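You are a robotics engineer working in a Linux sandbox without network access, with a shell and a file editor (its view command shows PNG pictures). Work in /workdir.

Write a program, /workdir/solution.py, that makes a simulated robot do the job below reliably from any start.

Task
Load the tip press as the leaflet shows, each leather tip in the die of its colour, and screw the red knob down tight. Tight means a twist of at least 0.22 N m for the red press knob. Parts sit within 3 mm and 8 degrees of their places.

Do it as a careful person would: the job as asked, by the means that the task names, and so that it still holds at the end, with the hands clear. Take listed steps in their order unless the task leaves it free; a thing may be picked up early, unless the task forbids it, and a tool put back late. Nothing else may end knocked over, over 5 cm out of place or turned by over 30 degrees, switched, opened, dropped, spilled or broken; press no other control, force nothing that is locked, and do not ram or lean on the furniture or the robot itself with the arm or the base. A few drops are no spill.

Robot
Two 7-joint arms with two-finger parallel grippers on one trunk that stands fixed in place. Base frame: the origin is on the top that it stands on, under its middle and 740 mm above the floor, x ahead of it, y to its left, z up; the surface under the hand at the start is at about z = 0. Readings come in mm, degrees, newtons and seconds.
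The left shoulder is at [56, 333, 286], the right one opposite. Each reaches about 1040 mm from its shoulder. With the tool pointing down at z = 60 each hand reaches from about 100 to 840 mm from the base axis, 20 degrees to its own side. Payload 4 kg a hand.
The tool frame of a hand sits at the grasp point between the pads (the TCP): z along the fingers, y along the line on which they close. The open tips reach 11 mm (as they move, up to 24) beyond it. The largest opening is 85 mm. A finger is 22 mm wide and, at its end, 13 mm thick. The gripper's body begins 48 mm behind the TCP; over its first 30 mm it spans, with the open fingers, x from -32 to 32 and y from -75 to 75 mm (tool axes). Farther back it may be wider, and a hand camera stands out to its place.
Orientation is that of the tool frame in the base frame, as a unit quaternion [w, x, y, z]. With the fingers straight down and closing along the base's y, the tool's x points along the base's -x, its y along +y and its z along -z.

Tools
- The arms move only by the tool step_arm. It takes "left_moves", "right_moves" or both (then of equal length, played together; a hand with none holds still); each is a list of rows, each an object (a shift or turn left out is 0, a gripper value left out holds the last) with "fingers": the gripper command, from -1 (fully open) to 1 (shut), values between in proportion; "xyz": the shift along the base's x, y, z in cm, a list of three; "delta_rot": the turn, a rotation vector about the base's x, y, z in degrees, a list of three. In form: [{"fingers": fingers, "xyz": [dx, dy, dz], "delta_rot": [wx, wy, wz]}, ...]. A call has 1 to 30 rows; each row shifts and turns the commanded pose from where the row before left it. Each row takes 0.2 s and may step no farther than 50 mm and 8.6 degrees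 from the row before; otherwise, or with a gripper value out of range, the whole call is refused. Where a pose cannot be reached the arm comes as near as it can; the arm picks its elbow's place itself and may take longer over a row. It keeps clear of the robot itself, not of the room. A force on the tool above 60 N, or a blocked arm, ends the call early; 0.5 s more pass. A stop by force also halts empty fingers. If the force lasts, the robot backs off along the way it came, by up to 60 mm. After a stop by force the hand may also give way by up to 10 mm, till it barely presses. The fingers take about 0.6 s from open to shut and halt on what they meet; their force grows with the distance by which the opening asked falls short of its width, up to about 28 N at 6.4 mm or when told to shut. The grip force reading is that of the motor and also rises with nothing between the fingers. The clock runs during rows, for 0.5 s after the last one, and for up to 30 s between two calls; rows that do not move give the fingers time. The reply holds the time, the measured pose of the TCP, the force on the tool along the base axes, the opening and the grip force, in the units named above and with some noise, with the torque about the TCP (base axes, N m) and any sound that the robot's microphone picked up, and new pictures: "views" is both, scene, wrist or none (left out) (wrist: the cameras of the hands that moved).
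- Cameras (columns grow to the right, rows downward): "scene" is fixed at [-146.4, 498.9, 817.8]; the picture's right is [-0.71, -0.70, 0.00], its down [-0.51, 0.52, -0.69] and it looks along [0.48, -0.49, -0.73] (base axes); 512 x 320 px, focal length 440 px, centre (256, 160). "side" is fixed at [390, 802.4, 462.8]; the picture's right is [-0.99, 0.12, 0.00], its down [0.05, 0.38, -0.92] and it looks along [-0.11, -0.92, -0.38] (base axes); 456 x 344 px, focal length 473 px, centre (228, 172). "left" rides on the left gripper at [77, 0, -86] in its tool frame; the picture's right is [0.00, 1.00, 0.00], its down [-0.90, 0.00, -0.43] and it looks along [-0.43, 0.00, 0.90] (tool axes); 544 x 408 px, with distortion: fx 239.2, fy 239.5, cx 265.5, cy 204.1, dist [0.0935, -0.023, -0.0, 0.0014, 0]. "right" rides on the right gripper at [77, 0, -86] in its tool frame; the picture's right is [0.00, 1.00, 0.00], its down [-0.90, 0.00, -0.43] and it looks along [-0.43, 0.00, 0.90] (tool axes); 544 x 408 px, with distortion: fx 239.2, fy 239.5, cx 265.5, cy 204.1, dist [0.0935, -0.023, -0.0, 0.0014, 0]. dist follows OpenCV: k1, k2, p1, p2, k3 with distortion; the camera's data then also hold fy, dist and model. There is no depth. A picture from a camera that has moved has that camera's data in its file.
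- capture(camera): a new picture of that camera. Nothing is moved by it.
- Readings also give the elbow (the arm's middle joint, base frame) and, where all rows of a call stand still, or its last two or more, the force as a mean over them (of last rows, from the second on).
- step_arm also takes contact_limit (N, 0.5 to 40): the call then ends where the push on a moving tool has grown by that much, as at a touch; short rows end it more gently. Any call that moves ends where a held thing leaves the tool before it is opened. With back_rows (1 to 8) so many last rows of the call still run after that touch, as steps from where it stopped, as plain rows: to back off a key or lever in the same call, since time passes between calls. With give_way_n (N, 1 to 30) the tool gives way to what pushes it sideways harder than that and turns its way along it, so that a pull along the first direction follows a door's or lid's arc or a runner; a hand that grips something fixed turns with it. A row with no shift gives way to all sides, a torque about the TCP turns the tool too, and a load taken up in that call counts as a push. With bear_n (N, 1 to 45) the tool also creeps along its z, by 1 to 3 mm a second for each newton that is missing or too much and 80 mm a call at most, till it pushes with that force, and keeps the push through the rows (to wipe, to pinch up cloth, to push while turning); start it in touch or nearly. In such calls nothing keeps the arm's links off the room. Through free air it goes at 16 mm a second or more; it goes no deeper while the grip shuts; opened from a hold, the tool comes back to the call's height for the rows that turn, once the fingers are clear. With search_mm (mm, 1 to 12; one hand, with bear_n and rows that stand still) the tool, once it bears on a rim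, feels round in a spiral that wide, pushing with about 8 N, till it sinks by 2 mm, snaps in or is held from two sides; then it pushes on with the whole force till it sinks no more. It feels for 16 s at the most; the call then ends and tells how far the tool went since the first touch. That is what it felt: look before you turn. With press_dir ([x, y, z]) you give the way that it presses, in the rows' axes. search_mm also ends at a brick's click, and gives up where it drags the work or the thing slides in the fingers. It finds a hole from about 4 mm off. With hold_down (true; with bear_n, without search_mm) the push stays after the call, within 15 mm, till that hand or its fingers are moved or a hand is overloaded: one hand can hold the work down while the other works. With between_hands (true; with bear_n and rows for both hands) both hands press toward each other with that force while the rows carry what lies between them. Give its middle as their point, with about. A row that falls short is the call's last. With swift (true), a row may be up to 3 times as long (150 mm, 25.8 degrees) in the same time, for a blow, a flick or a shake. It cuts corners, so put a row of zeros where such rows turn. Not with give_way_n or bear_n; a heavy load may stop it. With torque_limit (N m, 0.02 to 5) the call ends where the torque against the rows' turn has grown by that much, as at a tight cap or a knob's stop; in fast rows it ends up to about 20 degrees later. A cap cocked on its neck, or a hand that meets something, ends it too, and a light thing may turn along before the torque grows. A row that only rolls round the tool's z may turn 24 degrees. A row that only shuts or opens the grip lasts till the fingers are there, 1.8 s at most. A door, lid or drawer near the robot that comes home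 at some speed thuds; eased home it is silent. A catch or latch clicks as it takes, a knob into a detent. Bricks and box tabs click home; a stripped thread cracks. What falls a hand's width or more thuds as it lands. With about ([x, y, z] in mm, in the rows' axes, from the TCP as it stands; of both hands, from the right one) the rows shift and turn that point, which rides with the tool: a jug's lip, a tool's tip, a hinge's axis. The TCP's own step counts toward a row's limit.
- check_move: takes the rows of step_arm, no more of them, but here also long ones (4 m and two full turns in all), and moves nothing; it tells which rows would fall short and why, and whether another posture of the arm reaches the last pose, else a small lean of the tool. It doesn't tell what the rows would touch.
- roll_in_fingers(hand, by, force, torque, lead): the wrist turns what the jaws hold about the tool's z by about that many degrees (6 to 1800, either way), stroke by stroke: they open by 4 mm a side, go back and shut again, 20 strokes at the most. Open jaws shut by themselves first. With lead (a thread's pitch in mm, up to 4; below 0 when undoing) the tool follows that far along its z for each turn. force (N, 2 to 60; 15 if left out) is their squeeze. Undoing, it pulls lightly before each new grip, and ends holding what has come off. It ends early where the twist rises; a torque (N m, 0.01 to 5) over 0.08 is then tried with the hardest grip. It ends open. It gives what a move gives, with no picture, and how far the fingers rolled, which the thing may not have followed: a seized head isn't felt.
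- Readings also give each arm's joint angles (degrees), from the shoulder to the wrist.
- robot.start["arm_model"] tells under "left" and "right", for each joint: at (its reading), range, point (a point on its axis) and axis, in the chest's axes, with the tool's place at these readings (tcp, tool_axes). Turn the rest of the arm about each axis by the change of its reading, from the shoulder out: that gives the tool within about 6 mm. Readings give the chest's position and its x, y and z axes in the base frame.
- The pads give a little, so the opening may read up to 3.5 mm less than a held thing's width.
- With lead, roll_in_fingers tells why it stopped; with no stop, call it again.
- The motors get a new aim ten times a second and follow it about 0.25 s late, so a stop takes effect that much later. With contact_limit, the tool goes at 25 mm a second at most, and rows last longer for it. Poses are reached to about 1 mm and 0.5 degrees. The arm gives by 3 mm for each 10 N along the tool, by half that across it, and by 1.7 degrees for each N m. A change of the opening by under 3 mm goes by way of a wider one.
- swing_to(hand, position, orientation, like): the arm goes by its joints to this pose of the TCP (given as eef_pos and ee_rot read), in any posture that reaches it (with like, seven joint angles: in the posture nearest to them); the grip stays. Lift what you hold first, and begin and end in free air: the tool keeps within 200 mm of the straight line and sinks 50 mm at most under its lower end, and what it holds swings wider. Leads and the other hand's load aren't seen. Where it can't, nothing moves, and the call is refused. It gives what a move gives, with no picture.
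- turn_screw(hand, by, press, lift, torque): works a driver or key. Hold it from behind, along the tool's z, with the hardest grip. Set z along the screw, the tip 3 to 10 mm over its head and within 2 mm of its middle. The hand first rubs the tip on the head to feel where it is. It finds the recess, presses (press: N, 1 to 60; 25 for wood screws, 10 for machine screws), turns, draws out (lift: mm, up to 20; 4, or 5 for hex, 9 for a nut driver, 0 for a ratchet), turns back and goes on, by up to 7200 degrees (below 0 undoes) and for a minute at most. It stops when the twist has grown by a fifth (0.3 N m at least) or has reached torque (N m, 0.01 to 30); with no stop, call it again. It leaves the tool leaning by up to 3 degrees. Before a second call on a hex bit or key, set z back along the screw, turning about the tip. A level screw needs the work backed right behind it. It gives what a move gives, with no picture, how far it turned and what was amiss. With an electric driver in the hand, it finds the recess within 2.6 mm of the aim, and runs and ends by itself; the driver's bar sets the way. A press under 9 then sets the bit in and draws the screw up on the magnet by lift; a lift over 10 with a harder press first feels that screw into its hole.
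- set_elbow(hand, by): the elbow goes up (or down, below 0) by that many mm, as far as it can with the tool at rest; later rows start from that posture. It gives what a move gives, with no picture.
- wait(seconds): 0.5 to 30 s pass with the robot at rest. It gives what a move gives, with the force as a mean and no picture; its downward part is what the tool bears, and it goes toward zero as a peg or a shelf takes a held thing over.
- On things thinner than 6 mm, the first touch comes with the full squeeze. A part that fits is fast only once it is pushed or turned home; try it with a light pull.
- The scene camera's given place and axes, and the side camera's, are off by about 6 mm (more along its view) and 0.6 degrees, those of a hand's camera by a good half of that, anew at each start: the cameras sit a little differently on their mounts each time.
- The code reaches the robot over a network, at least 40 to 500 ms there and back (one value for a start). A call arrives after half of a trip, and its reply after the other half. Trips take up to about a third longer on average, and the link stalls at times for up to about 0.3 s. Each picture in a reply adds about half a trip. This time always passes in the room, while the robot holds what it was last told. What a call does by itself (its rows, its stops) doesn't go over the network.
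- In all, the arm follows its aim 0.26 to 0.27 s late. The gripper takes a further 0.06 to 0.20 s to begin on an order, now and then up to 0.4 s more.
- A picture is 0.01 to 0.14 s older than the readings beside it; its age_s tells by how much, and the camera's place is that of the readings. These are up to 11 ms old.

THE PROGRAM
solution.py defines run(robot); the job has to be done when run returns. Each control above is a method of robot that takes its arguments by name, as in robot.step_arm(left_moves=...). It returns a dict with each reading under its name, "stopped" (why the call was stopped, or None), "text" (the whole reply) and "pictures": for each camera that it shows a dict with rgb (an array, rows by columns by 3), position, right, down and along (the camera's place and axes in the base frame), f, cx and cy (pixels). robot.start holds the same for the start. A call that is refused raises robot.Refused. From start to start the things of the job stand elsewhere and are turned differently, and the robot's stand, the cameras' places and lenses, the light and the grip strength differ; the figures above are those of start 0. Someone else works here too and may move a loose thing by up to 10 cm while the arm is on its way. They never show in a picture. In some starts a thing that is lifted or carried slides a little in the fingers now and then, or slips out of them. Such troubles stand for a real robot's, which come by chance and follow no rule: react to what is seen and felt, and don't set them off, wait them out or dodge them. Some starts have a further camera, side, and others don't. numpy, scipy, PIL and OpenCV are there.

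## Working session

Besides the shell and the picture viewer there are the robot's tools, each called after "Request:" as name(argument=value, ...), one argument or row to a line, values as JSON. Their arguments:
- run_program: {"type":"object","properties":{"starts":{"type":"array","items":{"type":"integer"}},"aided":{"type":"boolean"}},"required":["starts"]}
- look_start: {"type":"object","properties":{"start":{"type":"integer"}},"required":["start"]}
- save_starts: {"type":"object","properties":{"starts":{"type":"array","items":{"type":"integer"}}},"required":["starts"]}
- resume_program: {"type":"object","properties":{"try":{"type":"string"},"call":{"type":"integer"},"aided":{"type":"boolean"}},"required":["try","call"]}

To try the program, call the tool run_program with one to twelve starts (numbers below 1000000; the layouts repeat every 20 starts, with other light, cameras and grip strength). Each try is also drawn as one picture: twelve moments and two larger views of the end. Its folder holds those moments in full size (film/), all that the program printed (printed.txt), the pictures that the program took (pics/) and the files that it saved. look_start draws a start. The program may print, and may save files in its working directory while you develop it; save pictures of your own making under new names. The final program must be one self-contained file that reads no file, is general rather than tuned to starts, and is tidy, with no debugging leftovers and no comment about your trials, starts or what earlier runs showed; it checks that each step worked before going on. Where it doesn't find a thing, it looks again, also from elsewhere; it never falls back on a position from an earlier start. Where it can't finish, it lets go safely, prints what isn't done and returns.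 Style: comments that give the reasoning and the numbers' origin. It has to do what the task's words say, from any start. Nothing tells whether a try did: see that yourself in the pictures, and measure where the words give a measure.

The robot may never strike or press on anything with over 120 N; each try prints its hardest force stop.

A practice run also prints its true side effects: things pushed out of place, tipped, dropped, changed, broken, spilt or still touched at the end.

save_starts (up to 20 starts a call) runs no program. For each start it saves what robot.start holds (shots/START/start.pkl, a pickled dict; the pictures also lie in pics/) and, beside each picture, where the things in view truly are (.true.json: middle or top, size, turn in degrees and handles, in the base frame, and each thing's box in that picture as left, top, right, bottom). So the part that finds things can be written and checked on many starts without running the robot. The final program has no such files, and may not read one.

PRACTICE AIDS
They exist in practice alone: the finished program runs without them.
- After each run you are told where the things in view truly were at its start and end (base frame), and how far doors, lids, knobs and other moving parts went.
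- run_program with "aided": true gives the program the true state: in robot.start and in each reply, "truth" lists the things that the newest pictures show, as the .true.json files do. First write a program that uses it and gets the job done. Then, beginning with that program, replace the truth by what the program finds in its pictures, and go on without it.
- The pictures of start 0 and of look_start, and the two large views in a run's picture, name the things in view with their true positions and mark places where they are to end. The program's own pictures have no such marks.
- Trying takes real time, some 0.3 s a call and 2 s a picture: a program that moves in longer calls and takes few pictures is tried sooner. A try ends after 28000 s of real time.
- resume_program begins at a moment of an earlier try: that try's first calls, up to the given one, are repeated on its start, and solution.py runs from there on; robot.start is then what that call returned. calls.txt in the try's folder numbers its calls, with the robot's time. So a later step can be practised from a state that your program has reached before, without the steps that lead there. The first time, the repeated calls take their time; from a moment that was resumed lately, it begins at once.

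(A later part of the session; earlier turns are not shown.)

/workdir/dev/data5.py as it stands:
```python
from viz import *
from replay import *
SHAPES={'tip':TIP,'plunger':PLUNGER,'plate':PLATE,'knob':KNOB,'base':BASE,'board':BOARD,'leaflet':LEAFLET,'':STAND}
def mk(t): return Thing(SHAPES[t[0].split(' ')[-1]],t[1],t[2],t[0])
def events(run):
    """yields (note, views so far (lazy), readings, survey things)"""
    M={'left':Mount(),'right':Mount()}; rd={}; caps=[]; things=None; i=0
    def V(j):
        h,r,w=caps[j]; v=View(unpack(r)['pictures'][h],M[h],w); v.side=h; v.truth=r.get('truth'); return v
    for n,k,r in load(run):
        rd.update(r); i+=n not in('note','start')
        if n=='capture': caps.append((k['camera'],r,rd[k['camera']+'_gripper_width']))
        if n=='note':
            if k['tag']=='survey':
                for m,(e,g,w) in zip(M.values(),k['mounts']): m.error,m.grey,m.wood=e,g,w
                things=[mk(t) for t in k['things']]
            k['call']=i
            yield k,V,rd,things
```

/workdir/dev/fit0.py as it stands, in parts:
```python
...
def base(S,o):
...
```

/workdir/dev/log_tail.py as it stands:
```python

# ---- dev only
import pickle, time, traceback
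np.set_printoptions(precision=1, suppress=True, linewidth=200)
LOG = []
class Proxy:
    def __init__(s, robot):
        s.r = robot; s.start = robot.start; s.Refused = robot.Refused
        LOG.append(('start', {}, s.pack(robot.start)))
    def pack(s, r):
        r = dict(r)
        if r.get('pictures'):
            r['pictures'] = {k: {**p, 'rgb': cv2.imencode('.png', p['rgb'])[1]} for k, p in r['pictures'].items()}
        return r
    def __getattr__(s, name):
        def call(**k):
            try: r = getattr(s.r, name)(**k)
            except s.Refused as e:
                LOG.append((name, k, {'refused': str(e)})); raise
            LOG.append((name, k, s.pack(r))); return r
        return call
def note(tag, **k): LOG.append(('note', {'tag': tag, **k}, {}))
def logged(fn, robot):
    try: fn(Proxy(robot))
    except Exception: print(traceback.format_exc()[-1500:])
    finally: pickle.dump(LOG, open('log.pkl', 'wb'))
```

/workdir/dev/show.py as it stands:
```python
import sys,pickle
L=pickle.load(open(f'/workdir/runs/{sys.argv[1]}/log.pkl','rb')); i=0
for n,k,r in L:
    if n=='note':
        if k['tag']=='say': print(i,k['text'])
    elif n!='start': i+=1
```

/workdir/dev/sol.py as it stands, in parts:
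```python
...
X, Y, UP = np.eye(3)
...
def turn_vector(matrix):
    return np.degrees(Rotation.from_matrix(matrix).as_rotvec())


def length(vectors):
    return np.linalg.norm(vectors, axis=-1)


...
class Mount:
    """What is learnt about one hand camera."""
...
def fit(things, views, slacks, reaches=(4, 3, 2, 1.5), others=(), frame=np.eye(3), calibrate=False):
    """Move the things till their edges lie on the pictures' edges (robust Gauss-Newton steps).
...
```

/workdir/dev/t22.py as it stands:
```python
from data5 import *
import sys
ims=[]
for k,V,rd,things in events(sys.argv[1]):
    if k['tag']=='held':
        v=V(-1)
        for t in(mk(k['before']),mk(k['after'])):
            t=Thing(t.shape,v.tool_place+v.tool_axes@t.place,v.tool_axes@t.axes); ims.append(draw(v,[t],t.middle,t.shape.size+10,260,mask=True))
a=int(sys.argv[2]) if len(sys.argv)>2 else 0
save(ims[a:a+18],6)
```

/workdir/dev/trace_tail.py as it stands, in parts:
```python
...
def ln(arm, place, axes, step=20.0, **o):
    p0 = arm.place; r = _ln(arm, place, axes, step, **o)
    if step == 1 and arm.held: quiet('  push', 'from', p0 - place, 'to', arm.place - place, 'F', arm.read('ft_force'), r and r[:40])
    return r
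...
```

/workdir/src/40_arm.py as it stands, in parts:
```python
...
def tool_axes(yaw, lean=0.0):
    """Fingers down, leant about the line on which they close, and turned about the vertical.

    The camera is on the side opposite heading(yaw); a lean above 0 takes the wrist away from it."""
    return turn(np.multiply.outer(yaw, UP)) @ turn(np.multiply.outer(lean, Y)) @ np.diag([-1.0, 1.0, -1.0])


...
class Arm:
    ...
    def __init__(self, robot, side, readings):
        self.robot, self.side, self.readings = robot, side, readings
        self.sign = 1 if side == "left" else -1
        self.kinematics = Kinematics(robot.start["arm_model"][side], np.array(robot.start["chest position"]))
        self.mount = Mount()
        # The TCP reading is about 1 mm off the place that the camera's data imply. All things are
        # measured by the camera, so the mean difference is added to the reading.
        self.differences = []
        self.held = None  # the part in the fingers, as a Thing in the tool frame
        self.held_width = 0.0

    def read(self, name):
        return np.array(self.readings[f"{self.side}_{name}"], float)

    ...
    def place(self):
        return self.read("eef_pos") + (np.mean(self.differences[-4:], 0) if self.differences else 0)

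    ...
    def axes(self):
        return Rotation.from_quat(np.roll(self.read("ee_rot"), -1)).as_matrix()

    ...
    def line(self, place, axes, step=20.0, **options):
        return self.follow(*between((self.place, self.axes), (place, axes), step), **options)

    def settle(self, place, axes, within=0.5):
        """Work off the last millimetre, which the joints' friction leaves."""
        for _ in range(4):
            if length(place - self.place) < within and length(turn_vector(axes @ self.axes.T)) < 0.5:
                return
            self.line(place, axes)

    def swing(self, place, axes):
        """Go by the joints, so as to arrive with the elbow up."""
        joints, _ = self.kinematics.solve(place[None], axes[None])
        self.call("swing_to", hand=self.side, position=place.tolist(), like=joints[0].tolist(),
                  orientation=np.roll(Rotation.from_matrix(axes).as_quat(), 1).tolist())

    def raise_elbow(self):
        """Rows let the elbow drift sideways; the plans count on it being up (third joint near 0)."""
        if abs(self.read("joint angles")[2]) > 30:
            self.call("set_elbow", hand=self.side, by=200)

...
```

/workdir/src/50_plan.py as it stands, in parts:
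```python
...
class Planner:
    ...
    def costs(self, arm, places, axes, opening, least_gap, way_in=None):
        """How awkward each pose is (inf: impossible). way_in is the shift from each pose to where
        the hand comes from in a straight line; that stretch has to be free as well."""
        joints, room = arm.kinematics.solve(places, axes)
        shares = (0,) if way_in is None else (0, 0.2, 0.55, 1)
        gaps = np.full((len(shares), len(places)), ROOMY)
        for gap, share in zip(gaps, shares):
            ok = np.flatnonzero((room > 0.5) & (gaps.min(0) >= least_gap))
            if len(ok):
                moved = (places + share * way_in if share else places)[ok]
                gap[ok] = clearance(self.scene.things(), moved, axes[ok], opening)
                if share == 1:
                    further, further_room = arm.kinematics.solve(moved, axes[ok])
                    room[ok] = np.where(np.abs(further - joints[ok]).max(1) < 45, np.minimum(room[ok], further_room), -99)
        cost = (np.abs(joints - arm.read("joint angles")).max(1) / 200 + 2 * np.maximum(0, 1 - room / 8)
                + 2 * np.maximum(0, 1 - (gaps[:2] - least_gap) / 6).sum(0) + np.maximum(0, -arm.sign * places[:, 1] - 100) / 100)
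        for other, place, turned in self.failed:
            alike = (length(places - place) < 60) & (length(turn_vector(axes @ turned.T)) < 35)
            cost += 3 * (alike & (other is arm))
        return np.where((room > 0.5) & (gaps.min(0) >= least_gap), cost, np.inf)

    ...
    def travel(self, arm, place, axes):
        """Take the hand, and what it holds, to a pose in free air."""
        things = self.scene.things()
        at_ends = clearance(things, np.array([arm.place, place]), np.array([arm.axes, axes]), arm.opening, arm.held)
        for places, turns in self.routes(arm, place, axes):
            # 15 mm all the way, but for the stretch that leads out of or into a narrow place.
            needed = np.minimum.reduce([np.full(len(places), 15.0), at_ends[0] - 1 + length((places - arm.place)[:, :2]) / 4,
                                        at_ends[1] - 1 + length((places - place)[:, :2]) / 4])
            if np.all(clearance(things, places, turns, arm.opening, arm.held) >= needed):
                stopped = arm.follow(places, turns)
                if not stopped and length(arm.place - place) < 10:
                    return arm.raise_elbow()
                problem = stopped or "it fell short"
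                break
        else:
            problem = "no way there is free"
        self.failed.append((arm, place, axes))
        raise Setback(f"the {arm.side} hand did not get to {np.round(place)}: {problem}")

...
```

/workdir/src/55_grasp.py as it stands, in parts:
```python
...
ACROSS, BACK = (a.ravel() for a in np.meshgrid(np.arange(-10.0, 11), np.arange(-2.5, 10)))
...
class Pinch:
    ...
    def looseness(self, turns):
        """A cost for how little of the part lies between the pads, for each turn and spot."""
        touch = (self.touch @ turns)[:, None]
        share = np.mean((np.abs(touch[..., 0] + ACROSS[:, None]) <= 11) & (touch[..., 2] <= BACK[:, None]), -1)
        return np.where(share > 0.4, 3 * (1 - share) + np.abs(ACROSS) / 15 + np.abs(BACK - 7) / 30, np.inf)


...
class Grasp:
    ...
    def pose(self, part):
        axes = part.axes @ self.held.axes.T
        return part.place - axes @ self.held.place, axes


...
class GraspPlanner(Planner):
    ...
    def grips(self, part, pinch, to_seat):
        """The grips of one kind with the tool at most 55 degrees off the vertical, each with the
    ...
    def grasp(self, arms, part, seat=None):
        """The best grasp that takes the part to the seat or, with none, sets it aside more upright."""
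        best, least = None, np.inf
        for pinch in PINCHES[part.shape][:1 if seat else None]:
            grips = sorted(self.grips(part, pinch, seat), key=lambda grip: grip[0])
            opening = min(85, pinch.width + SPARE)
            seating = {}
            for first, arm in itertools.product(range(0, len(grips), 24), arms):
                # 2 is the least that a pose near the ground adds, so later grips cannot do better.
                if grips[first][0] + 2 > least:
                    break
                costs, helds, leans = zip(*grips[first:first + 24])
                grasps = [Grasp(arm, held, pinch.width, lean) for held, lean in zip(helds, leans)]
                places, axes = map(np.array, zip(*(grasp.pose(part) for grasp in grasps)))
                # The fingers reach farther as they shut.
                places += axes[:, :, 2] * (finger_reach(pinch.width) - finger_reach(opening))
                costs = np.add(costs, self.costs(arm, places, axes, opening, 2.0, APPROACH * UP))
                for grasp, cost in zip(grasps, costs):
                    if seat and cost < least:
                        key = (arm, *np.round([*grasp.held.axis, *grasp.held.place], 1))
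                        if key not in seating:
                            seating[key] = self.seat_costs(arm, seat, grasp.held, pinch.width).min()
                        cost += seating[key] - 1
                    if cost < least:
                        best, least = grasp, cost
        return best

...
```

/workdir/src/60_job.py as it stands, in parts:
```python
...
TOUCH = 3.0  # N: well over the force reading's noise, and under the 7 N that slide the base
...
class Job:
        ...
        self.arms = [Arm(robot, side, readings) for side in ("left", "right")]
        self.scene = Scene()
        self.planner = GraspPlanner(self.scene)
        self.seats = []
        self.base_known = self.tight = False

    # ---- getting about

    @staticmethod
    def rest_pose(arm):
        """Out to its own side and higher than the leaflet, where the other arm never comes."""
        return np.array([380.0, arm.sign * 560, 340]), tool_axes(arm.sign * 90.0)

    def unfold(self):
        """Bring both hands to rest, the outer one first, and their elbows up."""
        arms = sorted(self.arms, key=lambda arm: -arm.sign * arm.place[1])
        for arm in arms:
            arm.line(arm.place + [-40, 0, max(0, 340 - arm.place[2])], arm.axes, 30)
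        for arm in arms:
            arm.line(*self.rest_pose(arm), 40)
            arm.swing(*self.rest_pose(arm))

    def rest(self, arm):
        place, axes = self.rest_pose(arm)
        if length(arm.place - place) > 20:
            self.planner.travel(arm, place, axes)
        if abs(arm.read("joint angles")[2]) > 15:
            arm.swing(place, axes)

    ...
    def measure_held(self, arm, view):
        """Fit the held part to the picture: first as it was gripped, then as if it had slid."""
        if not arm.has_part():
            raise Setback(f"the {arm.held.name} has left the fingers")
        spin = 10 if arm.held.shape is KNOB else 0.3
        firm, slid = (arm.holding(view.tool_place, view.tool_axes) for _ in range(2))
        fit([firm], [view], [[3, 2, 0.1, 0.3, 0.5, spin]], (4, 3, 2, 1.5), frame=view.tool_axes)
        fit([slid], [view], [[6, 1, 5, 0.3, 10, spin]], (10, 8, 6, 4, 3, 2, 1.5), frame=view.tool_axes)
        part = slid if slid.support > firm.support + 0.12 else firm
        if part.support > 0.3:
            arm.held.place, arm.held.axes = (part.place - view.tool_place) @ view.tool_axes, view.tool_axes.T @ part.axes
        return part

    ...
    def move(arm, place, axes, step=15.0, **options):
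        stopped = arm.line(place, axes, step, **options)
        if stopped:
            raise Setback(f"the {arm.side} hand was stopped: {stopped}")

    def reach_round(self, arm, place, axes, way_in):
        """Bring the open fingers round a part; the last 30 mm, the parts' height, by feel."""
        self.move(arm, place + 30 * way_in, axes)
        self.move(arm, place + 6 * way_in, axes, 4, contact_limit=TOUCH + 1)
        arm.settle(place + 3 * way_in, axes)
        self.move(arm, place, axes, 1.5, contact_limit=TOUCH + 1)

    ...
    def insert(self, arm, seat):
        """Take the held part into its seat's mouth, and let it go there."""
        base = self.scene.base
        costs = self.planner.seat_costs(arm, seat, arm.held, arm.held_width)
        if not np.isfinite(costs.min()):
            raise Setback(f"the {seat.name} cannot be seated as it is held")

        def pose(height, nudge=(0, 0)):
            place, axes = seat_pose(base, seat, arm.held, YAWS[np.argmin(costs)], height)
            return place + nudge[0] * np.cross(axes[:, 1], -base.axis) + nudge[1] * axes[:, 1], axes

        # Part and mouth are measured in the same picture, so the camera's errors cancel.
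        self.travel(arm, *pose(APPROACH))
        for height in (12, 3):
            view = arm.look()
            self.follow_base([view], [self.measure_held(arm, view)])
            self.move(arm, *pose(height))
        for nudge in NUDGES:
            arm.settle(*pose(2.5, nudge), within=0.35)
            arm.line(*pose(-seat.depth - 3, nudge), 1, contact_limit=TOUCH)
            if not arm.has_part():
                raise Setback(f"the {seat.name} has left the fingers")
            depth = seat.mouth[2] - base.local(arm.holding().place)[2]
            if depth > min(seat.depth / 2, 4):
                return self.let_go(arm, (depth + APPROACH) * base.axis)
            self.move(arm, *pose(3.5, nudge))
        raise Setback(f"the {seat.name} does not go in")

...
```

```bash
cd /workdir && python3 - <<'EOF'
p='src/40_arm.py'; s=open(p).read()
s=s.replace('''        self.mount = Mount()
''','''        self.mount = Mount()
        # Its rest is out to its own side and higher than the leaflet, where the other arm never comes.
        self.rest_pose = np.array([380.0, self.sign * 560, 340]), tool_axes(self.sign * 90.0)
''')
a=s.index("    def settle("); b=s.index("    def swing(")
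s=s[:a]+'''    def settle(self, place, axes, within=0.5, **options):
        """Work off the last millimetre, which the joints' friction leaves."""
        for _ in range(4):
            there = length(place - self.place) < within and length(turn_vector(axes @ self.axes.T)) < 0.5
            if there or self.line(place, axes, **options):
                return

'''+s[b:]
s=s.replace('''    def raise_elbow(self):''','''    def untwist(self):
        """If the wrist has bent over backward or the elbow is far out, begin afresh from the rest."""
        joints = self.read("joint angles")
        if joints[5] < 0 or abs(joints[2]) > 70:
            self.line(self.place + max(0, self.rest_pose[0][2] - self.place[2]) * UP, self.axes)
            self.swing(*self.rest_pose)

    def raise_elbow(self):''')
open(p,'w').write(s)
p='src/50_plan.py'; s=open(p).read()
s=s.replace('''        things = self.scene.things()
        at_ends''','''        arm.untwist()
        things = self.scene.things()
        at_ends''')
s=s.replace("2 * np.maximum(0, 1 - (gaps[:2] - least_gap) / 6).sum(0)","1.5 * (np.maximum(0, 1 - (gaps[:2] - least_gap) / 6) ** 2).sum(0)")
open(p,'w').write(s)
p='src/55_grasp.py'; s=open(p).read()
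s=s.replace("3 * (1 - share) + np.abs(ACROSS) / 15 +","3 * (1 - share) + (ACROSS / 7) ** 2 +")
s=s.replace('''                # 2 is the least that a pose near the ground adds, so later grips cannot do better.
                if grips[first][0] + 2 > least:''','''                # A pose near the ground adds 1 at the least, so later grips cannot do better.
                if grips[first][0] + 1 > least:''')
s=s.replace("cost += seating[key] - 1","cost += seating[key] / 2")
open(p,'w').write(s)
p='src/60_job.py'; s=open(p).read()
a=s.index("    @staticmethod\n    def rest_pose"); b=s.index("    def unfold(")
s=s[:a]+s[b:]
s=s.replace("self.rest_pose(arm)","arm.rest_pose")
s=s.replace('''        fit([slid], [view], [[6, 1, 5, 0.3, 10, spin]], (10, 8, 6, 4, 3, 2, 1.5), frame=view.tool_axes)
        part = slid if slid.support > firm.support + 0.12 else firm
''','''        fit([slid], [view], [[6, 1, 0.1, 0.3, 0.5, spin]], (12, 9, 6, 4, 3, 2, 1.5), frame=view.tool_axes)
        part = slid if slid.support > firm.support + 0.15 else firm
''')
s=s.replace("arm.settle(place + 3 * way_in, axes)","arm.settle(place + 3 * way_in, axes, contact_limit=TOUCH + 1)")
s=s.replace("            self.move(arm, *pose(height))\n","            self.move(arm, *pose(height), 4, contact_limit=TOUCH + 1)\n")
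s=s.replace("arm.settle(*pose(2.5, nudge), within=0.35)","arm.settle(*pose(2.5, nudge), within=0.35, contact_limit=TOUCH)")
s=s.replace("            self.move(arm, *pose(3.5, nudge))\n","            self.move(arm, arm.place + 3 * base.axis, arm.axes)\n")
open(p,'w').write(s)
p='dev/trace_tail.py'; s=open(p).read()
s=s.replace("r and r[:40]","r and ('HARD' if 'passed' in r else 'touch' if 'changed' in r else r[:80])")
open(p,'w').write(s)
EOF
./build.sh dev/log_tail.py dev/trace_tail.py
```

```text
(no output)
```

Request:
run_program(
  starts=[1],
  aided=true,
)

```text
start 1: the program ran to its end; ended at 1022 s after 578 calls; force stops 0; side effects: none; picture: runs/015_start1/film.png
truly, at the start (base frame, mm): tip press base middle [260.0, -54.0, 52.0], turned 57.0 degrees; blue leather tip middle [135.0, 166.0, 4.0], turned -154.0 degrees; brass plunger middle [397.0, -2.0, 23.0], turned 118.0 degrees; brown leather tip middle [315.0, 59.0, 13.0], turned 14.0 degrees; brass plunger middle [432.0, -147.0, 14.0], turned 178.0 degrees; black leather tip middle [431.0, -71.0, 4.0], turned -135.0 degrees; brass plunger middle [410.0, 209.0, 14.0], turned -124.0 degrees; pressure plate middle [421.0, -306.0, 10.0], turned 42.0 degrees; red press knob middle [237.0, -256.0, 20.0], turned -143.0 degrees; tip press leaflet middle [568.0, 43.0, 133.0], turned -88.0 degrees; tip press board middle [318.0, -60.0, 5.0], turned -90.0 degrees
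truly, at the end (base frame, mm): tip press base middle [260.0, -54.0, 52.0], turned 57.0 degrees; blue leather tip middle [341.0, -178.0, 13.0], turned -48.0 degrees; brass plunger middle [397.0, -2.0, 23.0], turned 118.0 degrees; brown leather tip middle [375.0, 29.0, 13.0], turned -3.0 degrees; brass plunger middle [317.0, 79.0, 23.0], turned -180.0 degrees; black leather tip middle [159.0, 60.0, 4.0], turned 90.0 degrees; brass plunger middle [319.0, 206.0, 14.0], turned -122.0 degrees; pressure plate middle [421.0, -306.0, 10.0], turned 42.0 degrees; red press knob middle [237.0, -256.0, 20.0], turned -143.0 degrees
Setback: the fingers shut to 0.0 mm, not on a brown tip.
Setback: the blue tip does not go in.
set aside blue tip [ 339.9 -179.3   12.8] lean 0 tilt 0
Setback: the black tip does not go in.
set aside black tip [160.5  60.8   3.8] lean 0 tilt 0
Setback: the plunger is not in its seat.
Setback: the plunger is not in its seat.
Setback: the plunger is not in its seat.
Setback: the plunger is not in its seat.
Setback: the right hand was stopped: stopped in row 4 (right hand): the force on the tool changed by as much as was asked; the commanded pose now lies on the row's line, as far along as the tool got.
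set aside plunger [320.2 200.7  18.5] lean 0 tilt 0
Setback: the plunger is not in its seat.
Setback: the plunger does not go in.
Setback: the plunger has left the fingers.
Not done: plunger, plunger, plunger, plate, knob still to be put in, and the knob is not tight.
```

```bash
cd /workdir/dev && python3 show.py 015_start1 | cut -c1-130 | head -64; python3 t22.py 015_start1
```

```text
53 survey base [259.6 -53.8  50.9] 0.69 ['plate', 'blue tip', 'knob', 'plunger', 'brown tip', 'black tip', 'plunger', 'plunger']
57 located brown tip [315.7  59.4  12.9] tilt 0 0.89
68 !! Setback: the fingers shut to 0.0 mm, not on a brown tip.
74   base shift [ 0.9  0.4 -0.1] 0.06 0.72
74 seated brown tip True t 175.4
78 located blue tip [135.1 166.9   4. ] tilt 0 0.86
92 picked right held [ 0.  0. 28.] lam 0 w 14.0 sup 0.83
96   held shift [-0.2  0.2  0. ] turn [-0.   0.1 -0. ] 0.71
96   base shift [-1.  -0.4 -0.1] 0.0 0.79
98   held shift [0.1 0.1 0. ] turn [-0.   0.1 -0. ] 0.55
98   base shift [ 0.1 -0.2  0. ] 0.23 0.81
104   push from [ 0.2 -0.4  9.3] to [-0.1 -0.1  6. ] F [ 0.  -0.4  0. ] touch
110   push from [ 0.4  0.2 10. ] to [-0.2  0.4  5.1] F [0.1 1.  0.7] touch
116   push from [-0.2 -0.4  9.8] to [-0.3 -0.4  5.8] F [-0.7  0.1 -1. ] touch
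122   push from [0.1 0.4 9.2] to [0.2 0.6 5.9] F [-0.2 -0.4  0.1] touch
125   push from [ 0.1 -0.1  9.3] to [-1.1 -0.2  5.1] F [0.7 0.  0.6] touch
131   push from [ 0.4 -0.7  8.2] to [-0.1  0.9  6.5] F [0.9 0.1 1.2] touch
136   push from [-0.2 -0.2  9.2] to [-0.2 -0.5  7. ] F [ 0.3  0.4 -0.5] touch
139   push from [-0.  -0.1  9.2] to [-0.3  0.1  8. ] F [-1.2 -0.2  0.5] touch
145   push from [-0.6  0.1  9.4] to [-0.3  0.6  8.1] F [ 0.3  0.  -0.6] touch
146 !! Setback: the blue tip does not go in.
149   held shift [0.4 0.5 0. ] turn [ 0.   0.1 -0. ] 0.7
152   push from [-0.1  0.3  8.7] to [-0.1  0.5  1.5] F [-0.4 -0.2  0.1] touch
154 set aside blue tip [ 339.9 -179.3   12.8] lean 0 tilt 0
159   base shift [-0.1  0.3 -0.1] -0.48 0.74
159 seated blue tip True t 312.1
163 located black tip [431.1 -70.6   4. ] tilt 0 0.78
175 picked right held [ 0.4  0.  27.9] lam 0 w 14.0 sup 0.85
178   held shift [1.  0.5 0. ] turn [-0. -0. -0.] 0.5
178   base shift [-0.2 -0.2 -0. ] -0.0 0.8
180   held shift [ 0.2 -0.1 -0. ] turn [-0. -0.  0.] 0.46
180   base shift [ 0.2  0.  -0. ] 0.07 0.71
186   push from [-0.2 -0.2  9.5] to [0.7 0.5 6.4] F [-0.3  0.   0. ] touch
192   push from [0.3 0.4 8.7] to [0.4 0.3 5.7] F [-1.1  0.  -0.5] touch
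198   push from [ 0.3 -0.3  8.2] to [0.8 0.3 7. ] F [-0.7  0.   0.8] touch
204   push from [0.2 0.2 9.6] to [0.6 0.6 5.6] F [ 0.4  0.9 -1.3] touch
210   push from [-0.2 -0.4  8.9] to [ 0.7 -0.3  6.8] F [ 0.2 -0.4  1. ] touch
216   push from [-0.3  0.6  8.4] to [-0.1 -0.6  5.3] F [-0.2 -0.7 -0.6] touch
222   push from [-0.2 -0.3  9.1] to [-0.1 -0.3  8.3] F [ 0.5 -0.8 -0.7] touch
227   push from [0.1 0.2 8.8] to [-0.1  0.6  7.5] F [0.9 0.1 0. ] touch
233   push from [-0.2  0.6  9.1] to [-0.3  0.7  8.1] F [ 0.8 -0.7 -0.1] touch
234 !! Setback: the black tip does not go in.
237   held shift [-0.2  0.1  0. ] turn [-0. -0.  0.] 0.55
240   push from [-0.8  0.3  9.5] to [0.5 0.8 1.3] F [-0.4  0.3  0.6] touch
242 set aside black tip [160.5  60.8   3.8] lean 0 tilt 0
248   base shift [-0.6 -0.4  0. ] -0.06 0.83
248 seated black tip True t 437.8
255 located plunger [410.4 209.7  13.9] tilt 0 0.73
264 picked left held [ 0.1  0.  40.8] lam 0 w 18.8 sup 0.64
266   held shift [ 0.4 -0.   0. ] turn [ 0.  -0.1  0. ] 0.74
266   base shift [ 1.9  1.1 -0. ] 0.28 0.85
268   held shift [-0.2  0.2  0. ] turn [ 0.  -0.2  0. ] 0.8
268   base shift [-0.1 -0.   0. ] -0.02 0.78
271   push from [ 0.   0.1 10.2] to [ 0.5  0.2 -0.3] F [-0.8  0.3 -0.7] None
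279   base shift [-0.1 -0.  -0.1] -0.1 0.83
279 seated plunger False t 498.2
279 !! Setback: the plunger is not in its seat.
284   base shift [-0.1  0.1 -0. ] -0.06 0.77
284 seated plunger False t 507.3
288 located plunger [238.4 -36.9  38. ] tilt 4 0.75
300 picked left held [ 0.1  0.  40.9] lam 0 w 19.4 sup 0.67
303   held shift [-0.4  0.1  0. ] turn [-0. -0.  0.] 0.82
303   base shift [ 0.4  0.  -0. ] 0.24 0.87
305   held shift [ 0.1  0.2 -0. ] turn [-0.   0.1 -0. ] 0.83
```

View /workdir/pics/a.png

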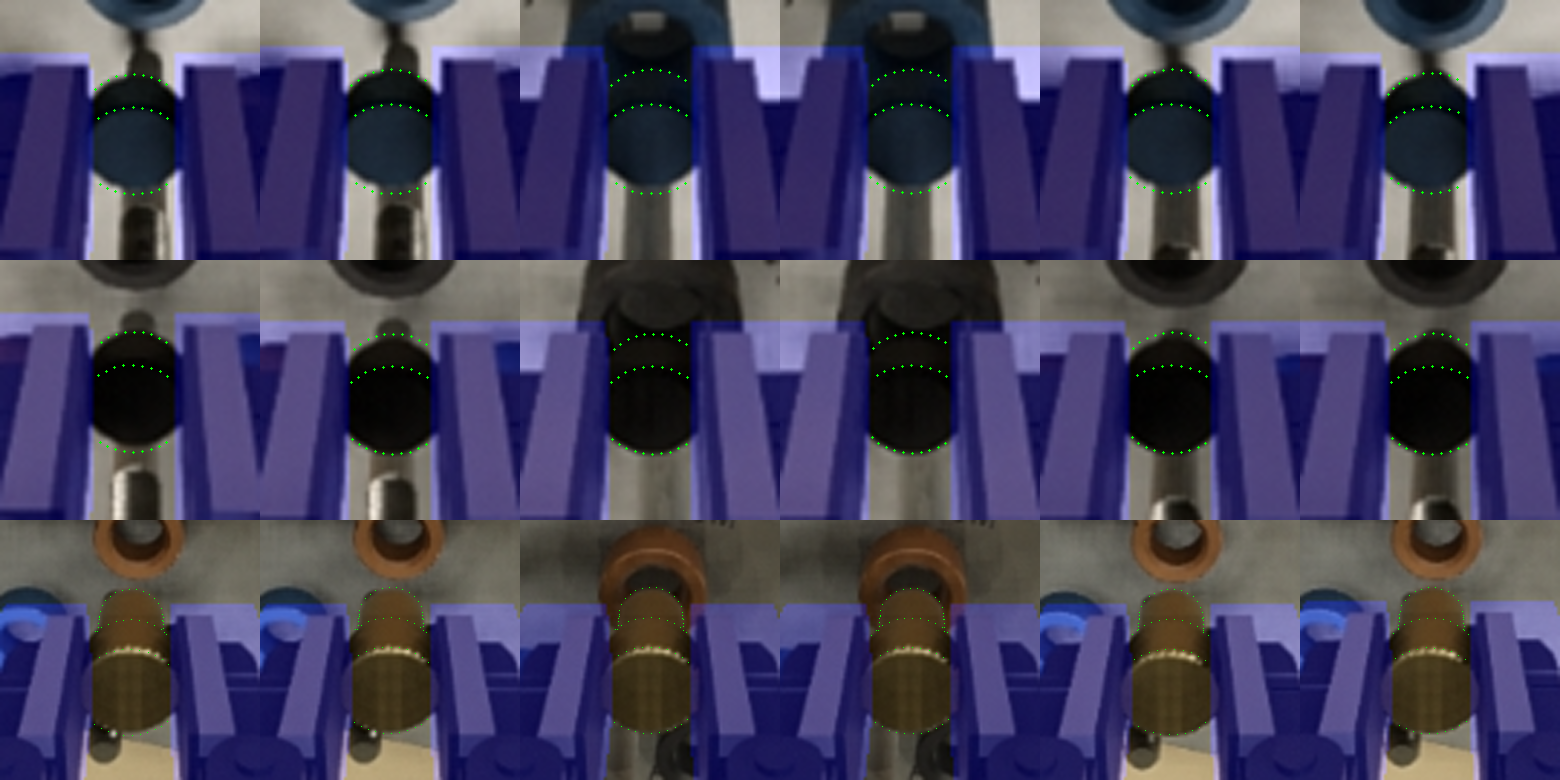

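```bash
cd /workdir && wc -l src/* && cat build.sh
```

```text
   53 src/00_head.py
  202 src/10_shapes.py
  172 src/20_view.py
  318 src/30_find.py
  166 src/40_arm.py
  115 src/50_plan.py
  159 src/55_grasp.py
  398 src/60_job.py
    9 src/70_run.py
 1592 total
#!/bin/bash
# dev: concatenate src into solution.py (+ optional dev tail)
cd /workdir; cat src/*.py "$@" > solution.py; cat src/*.py > dev/sol.py
```

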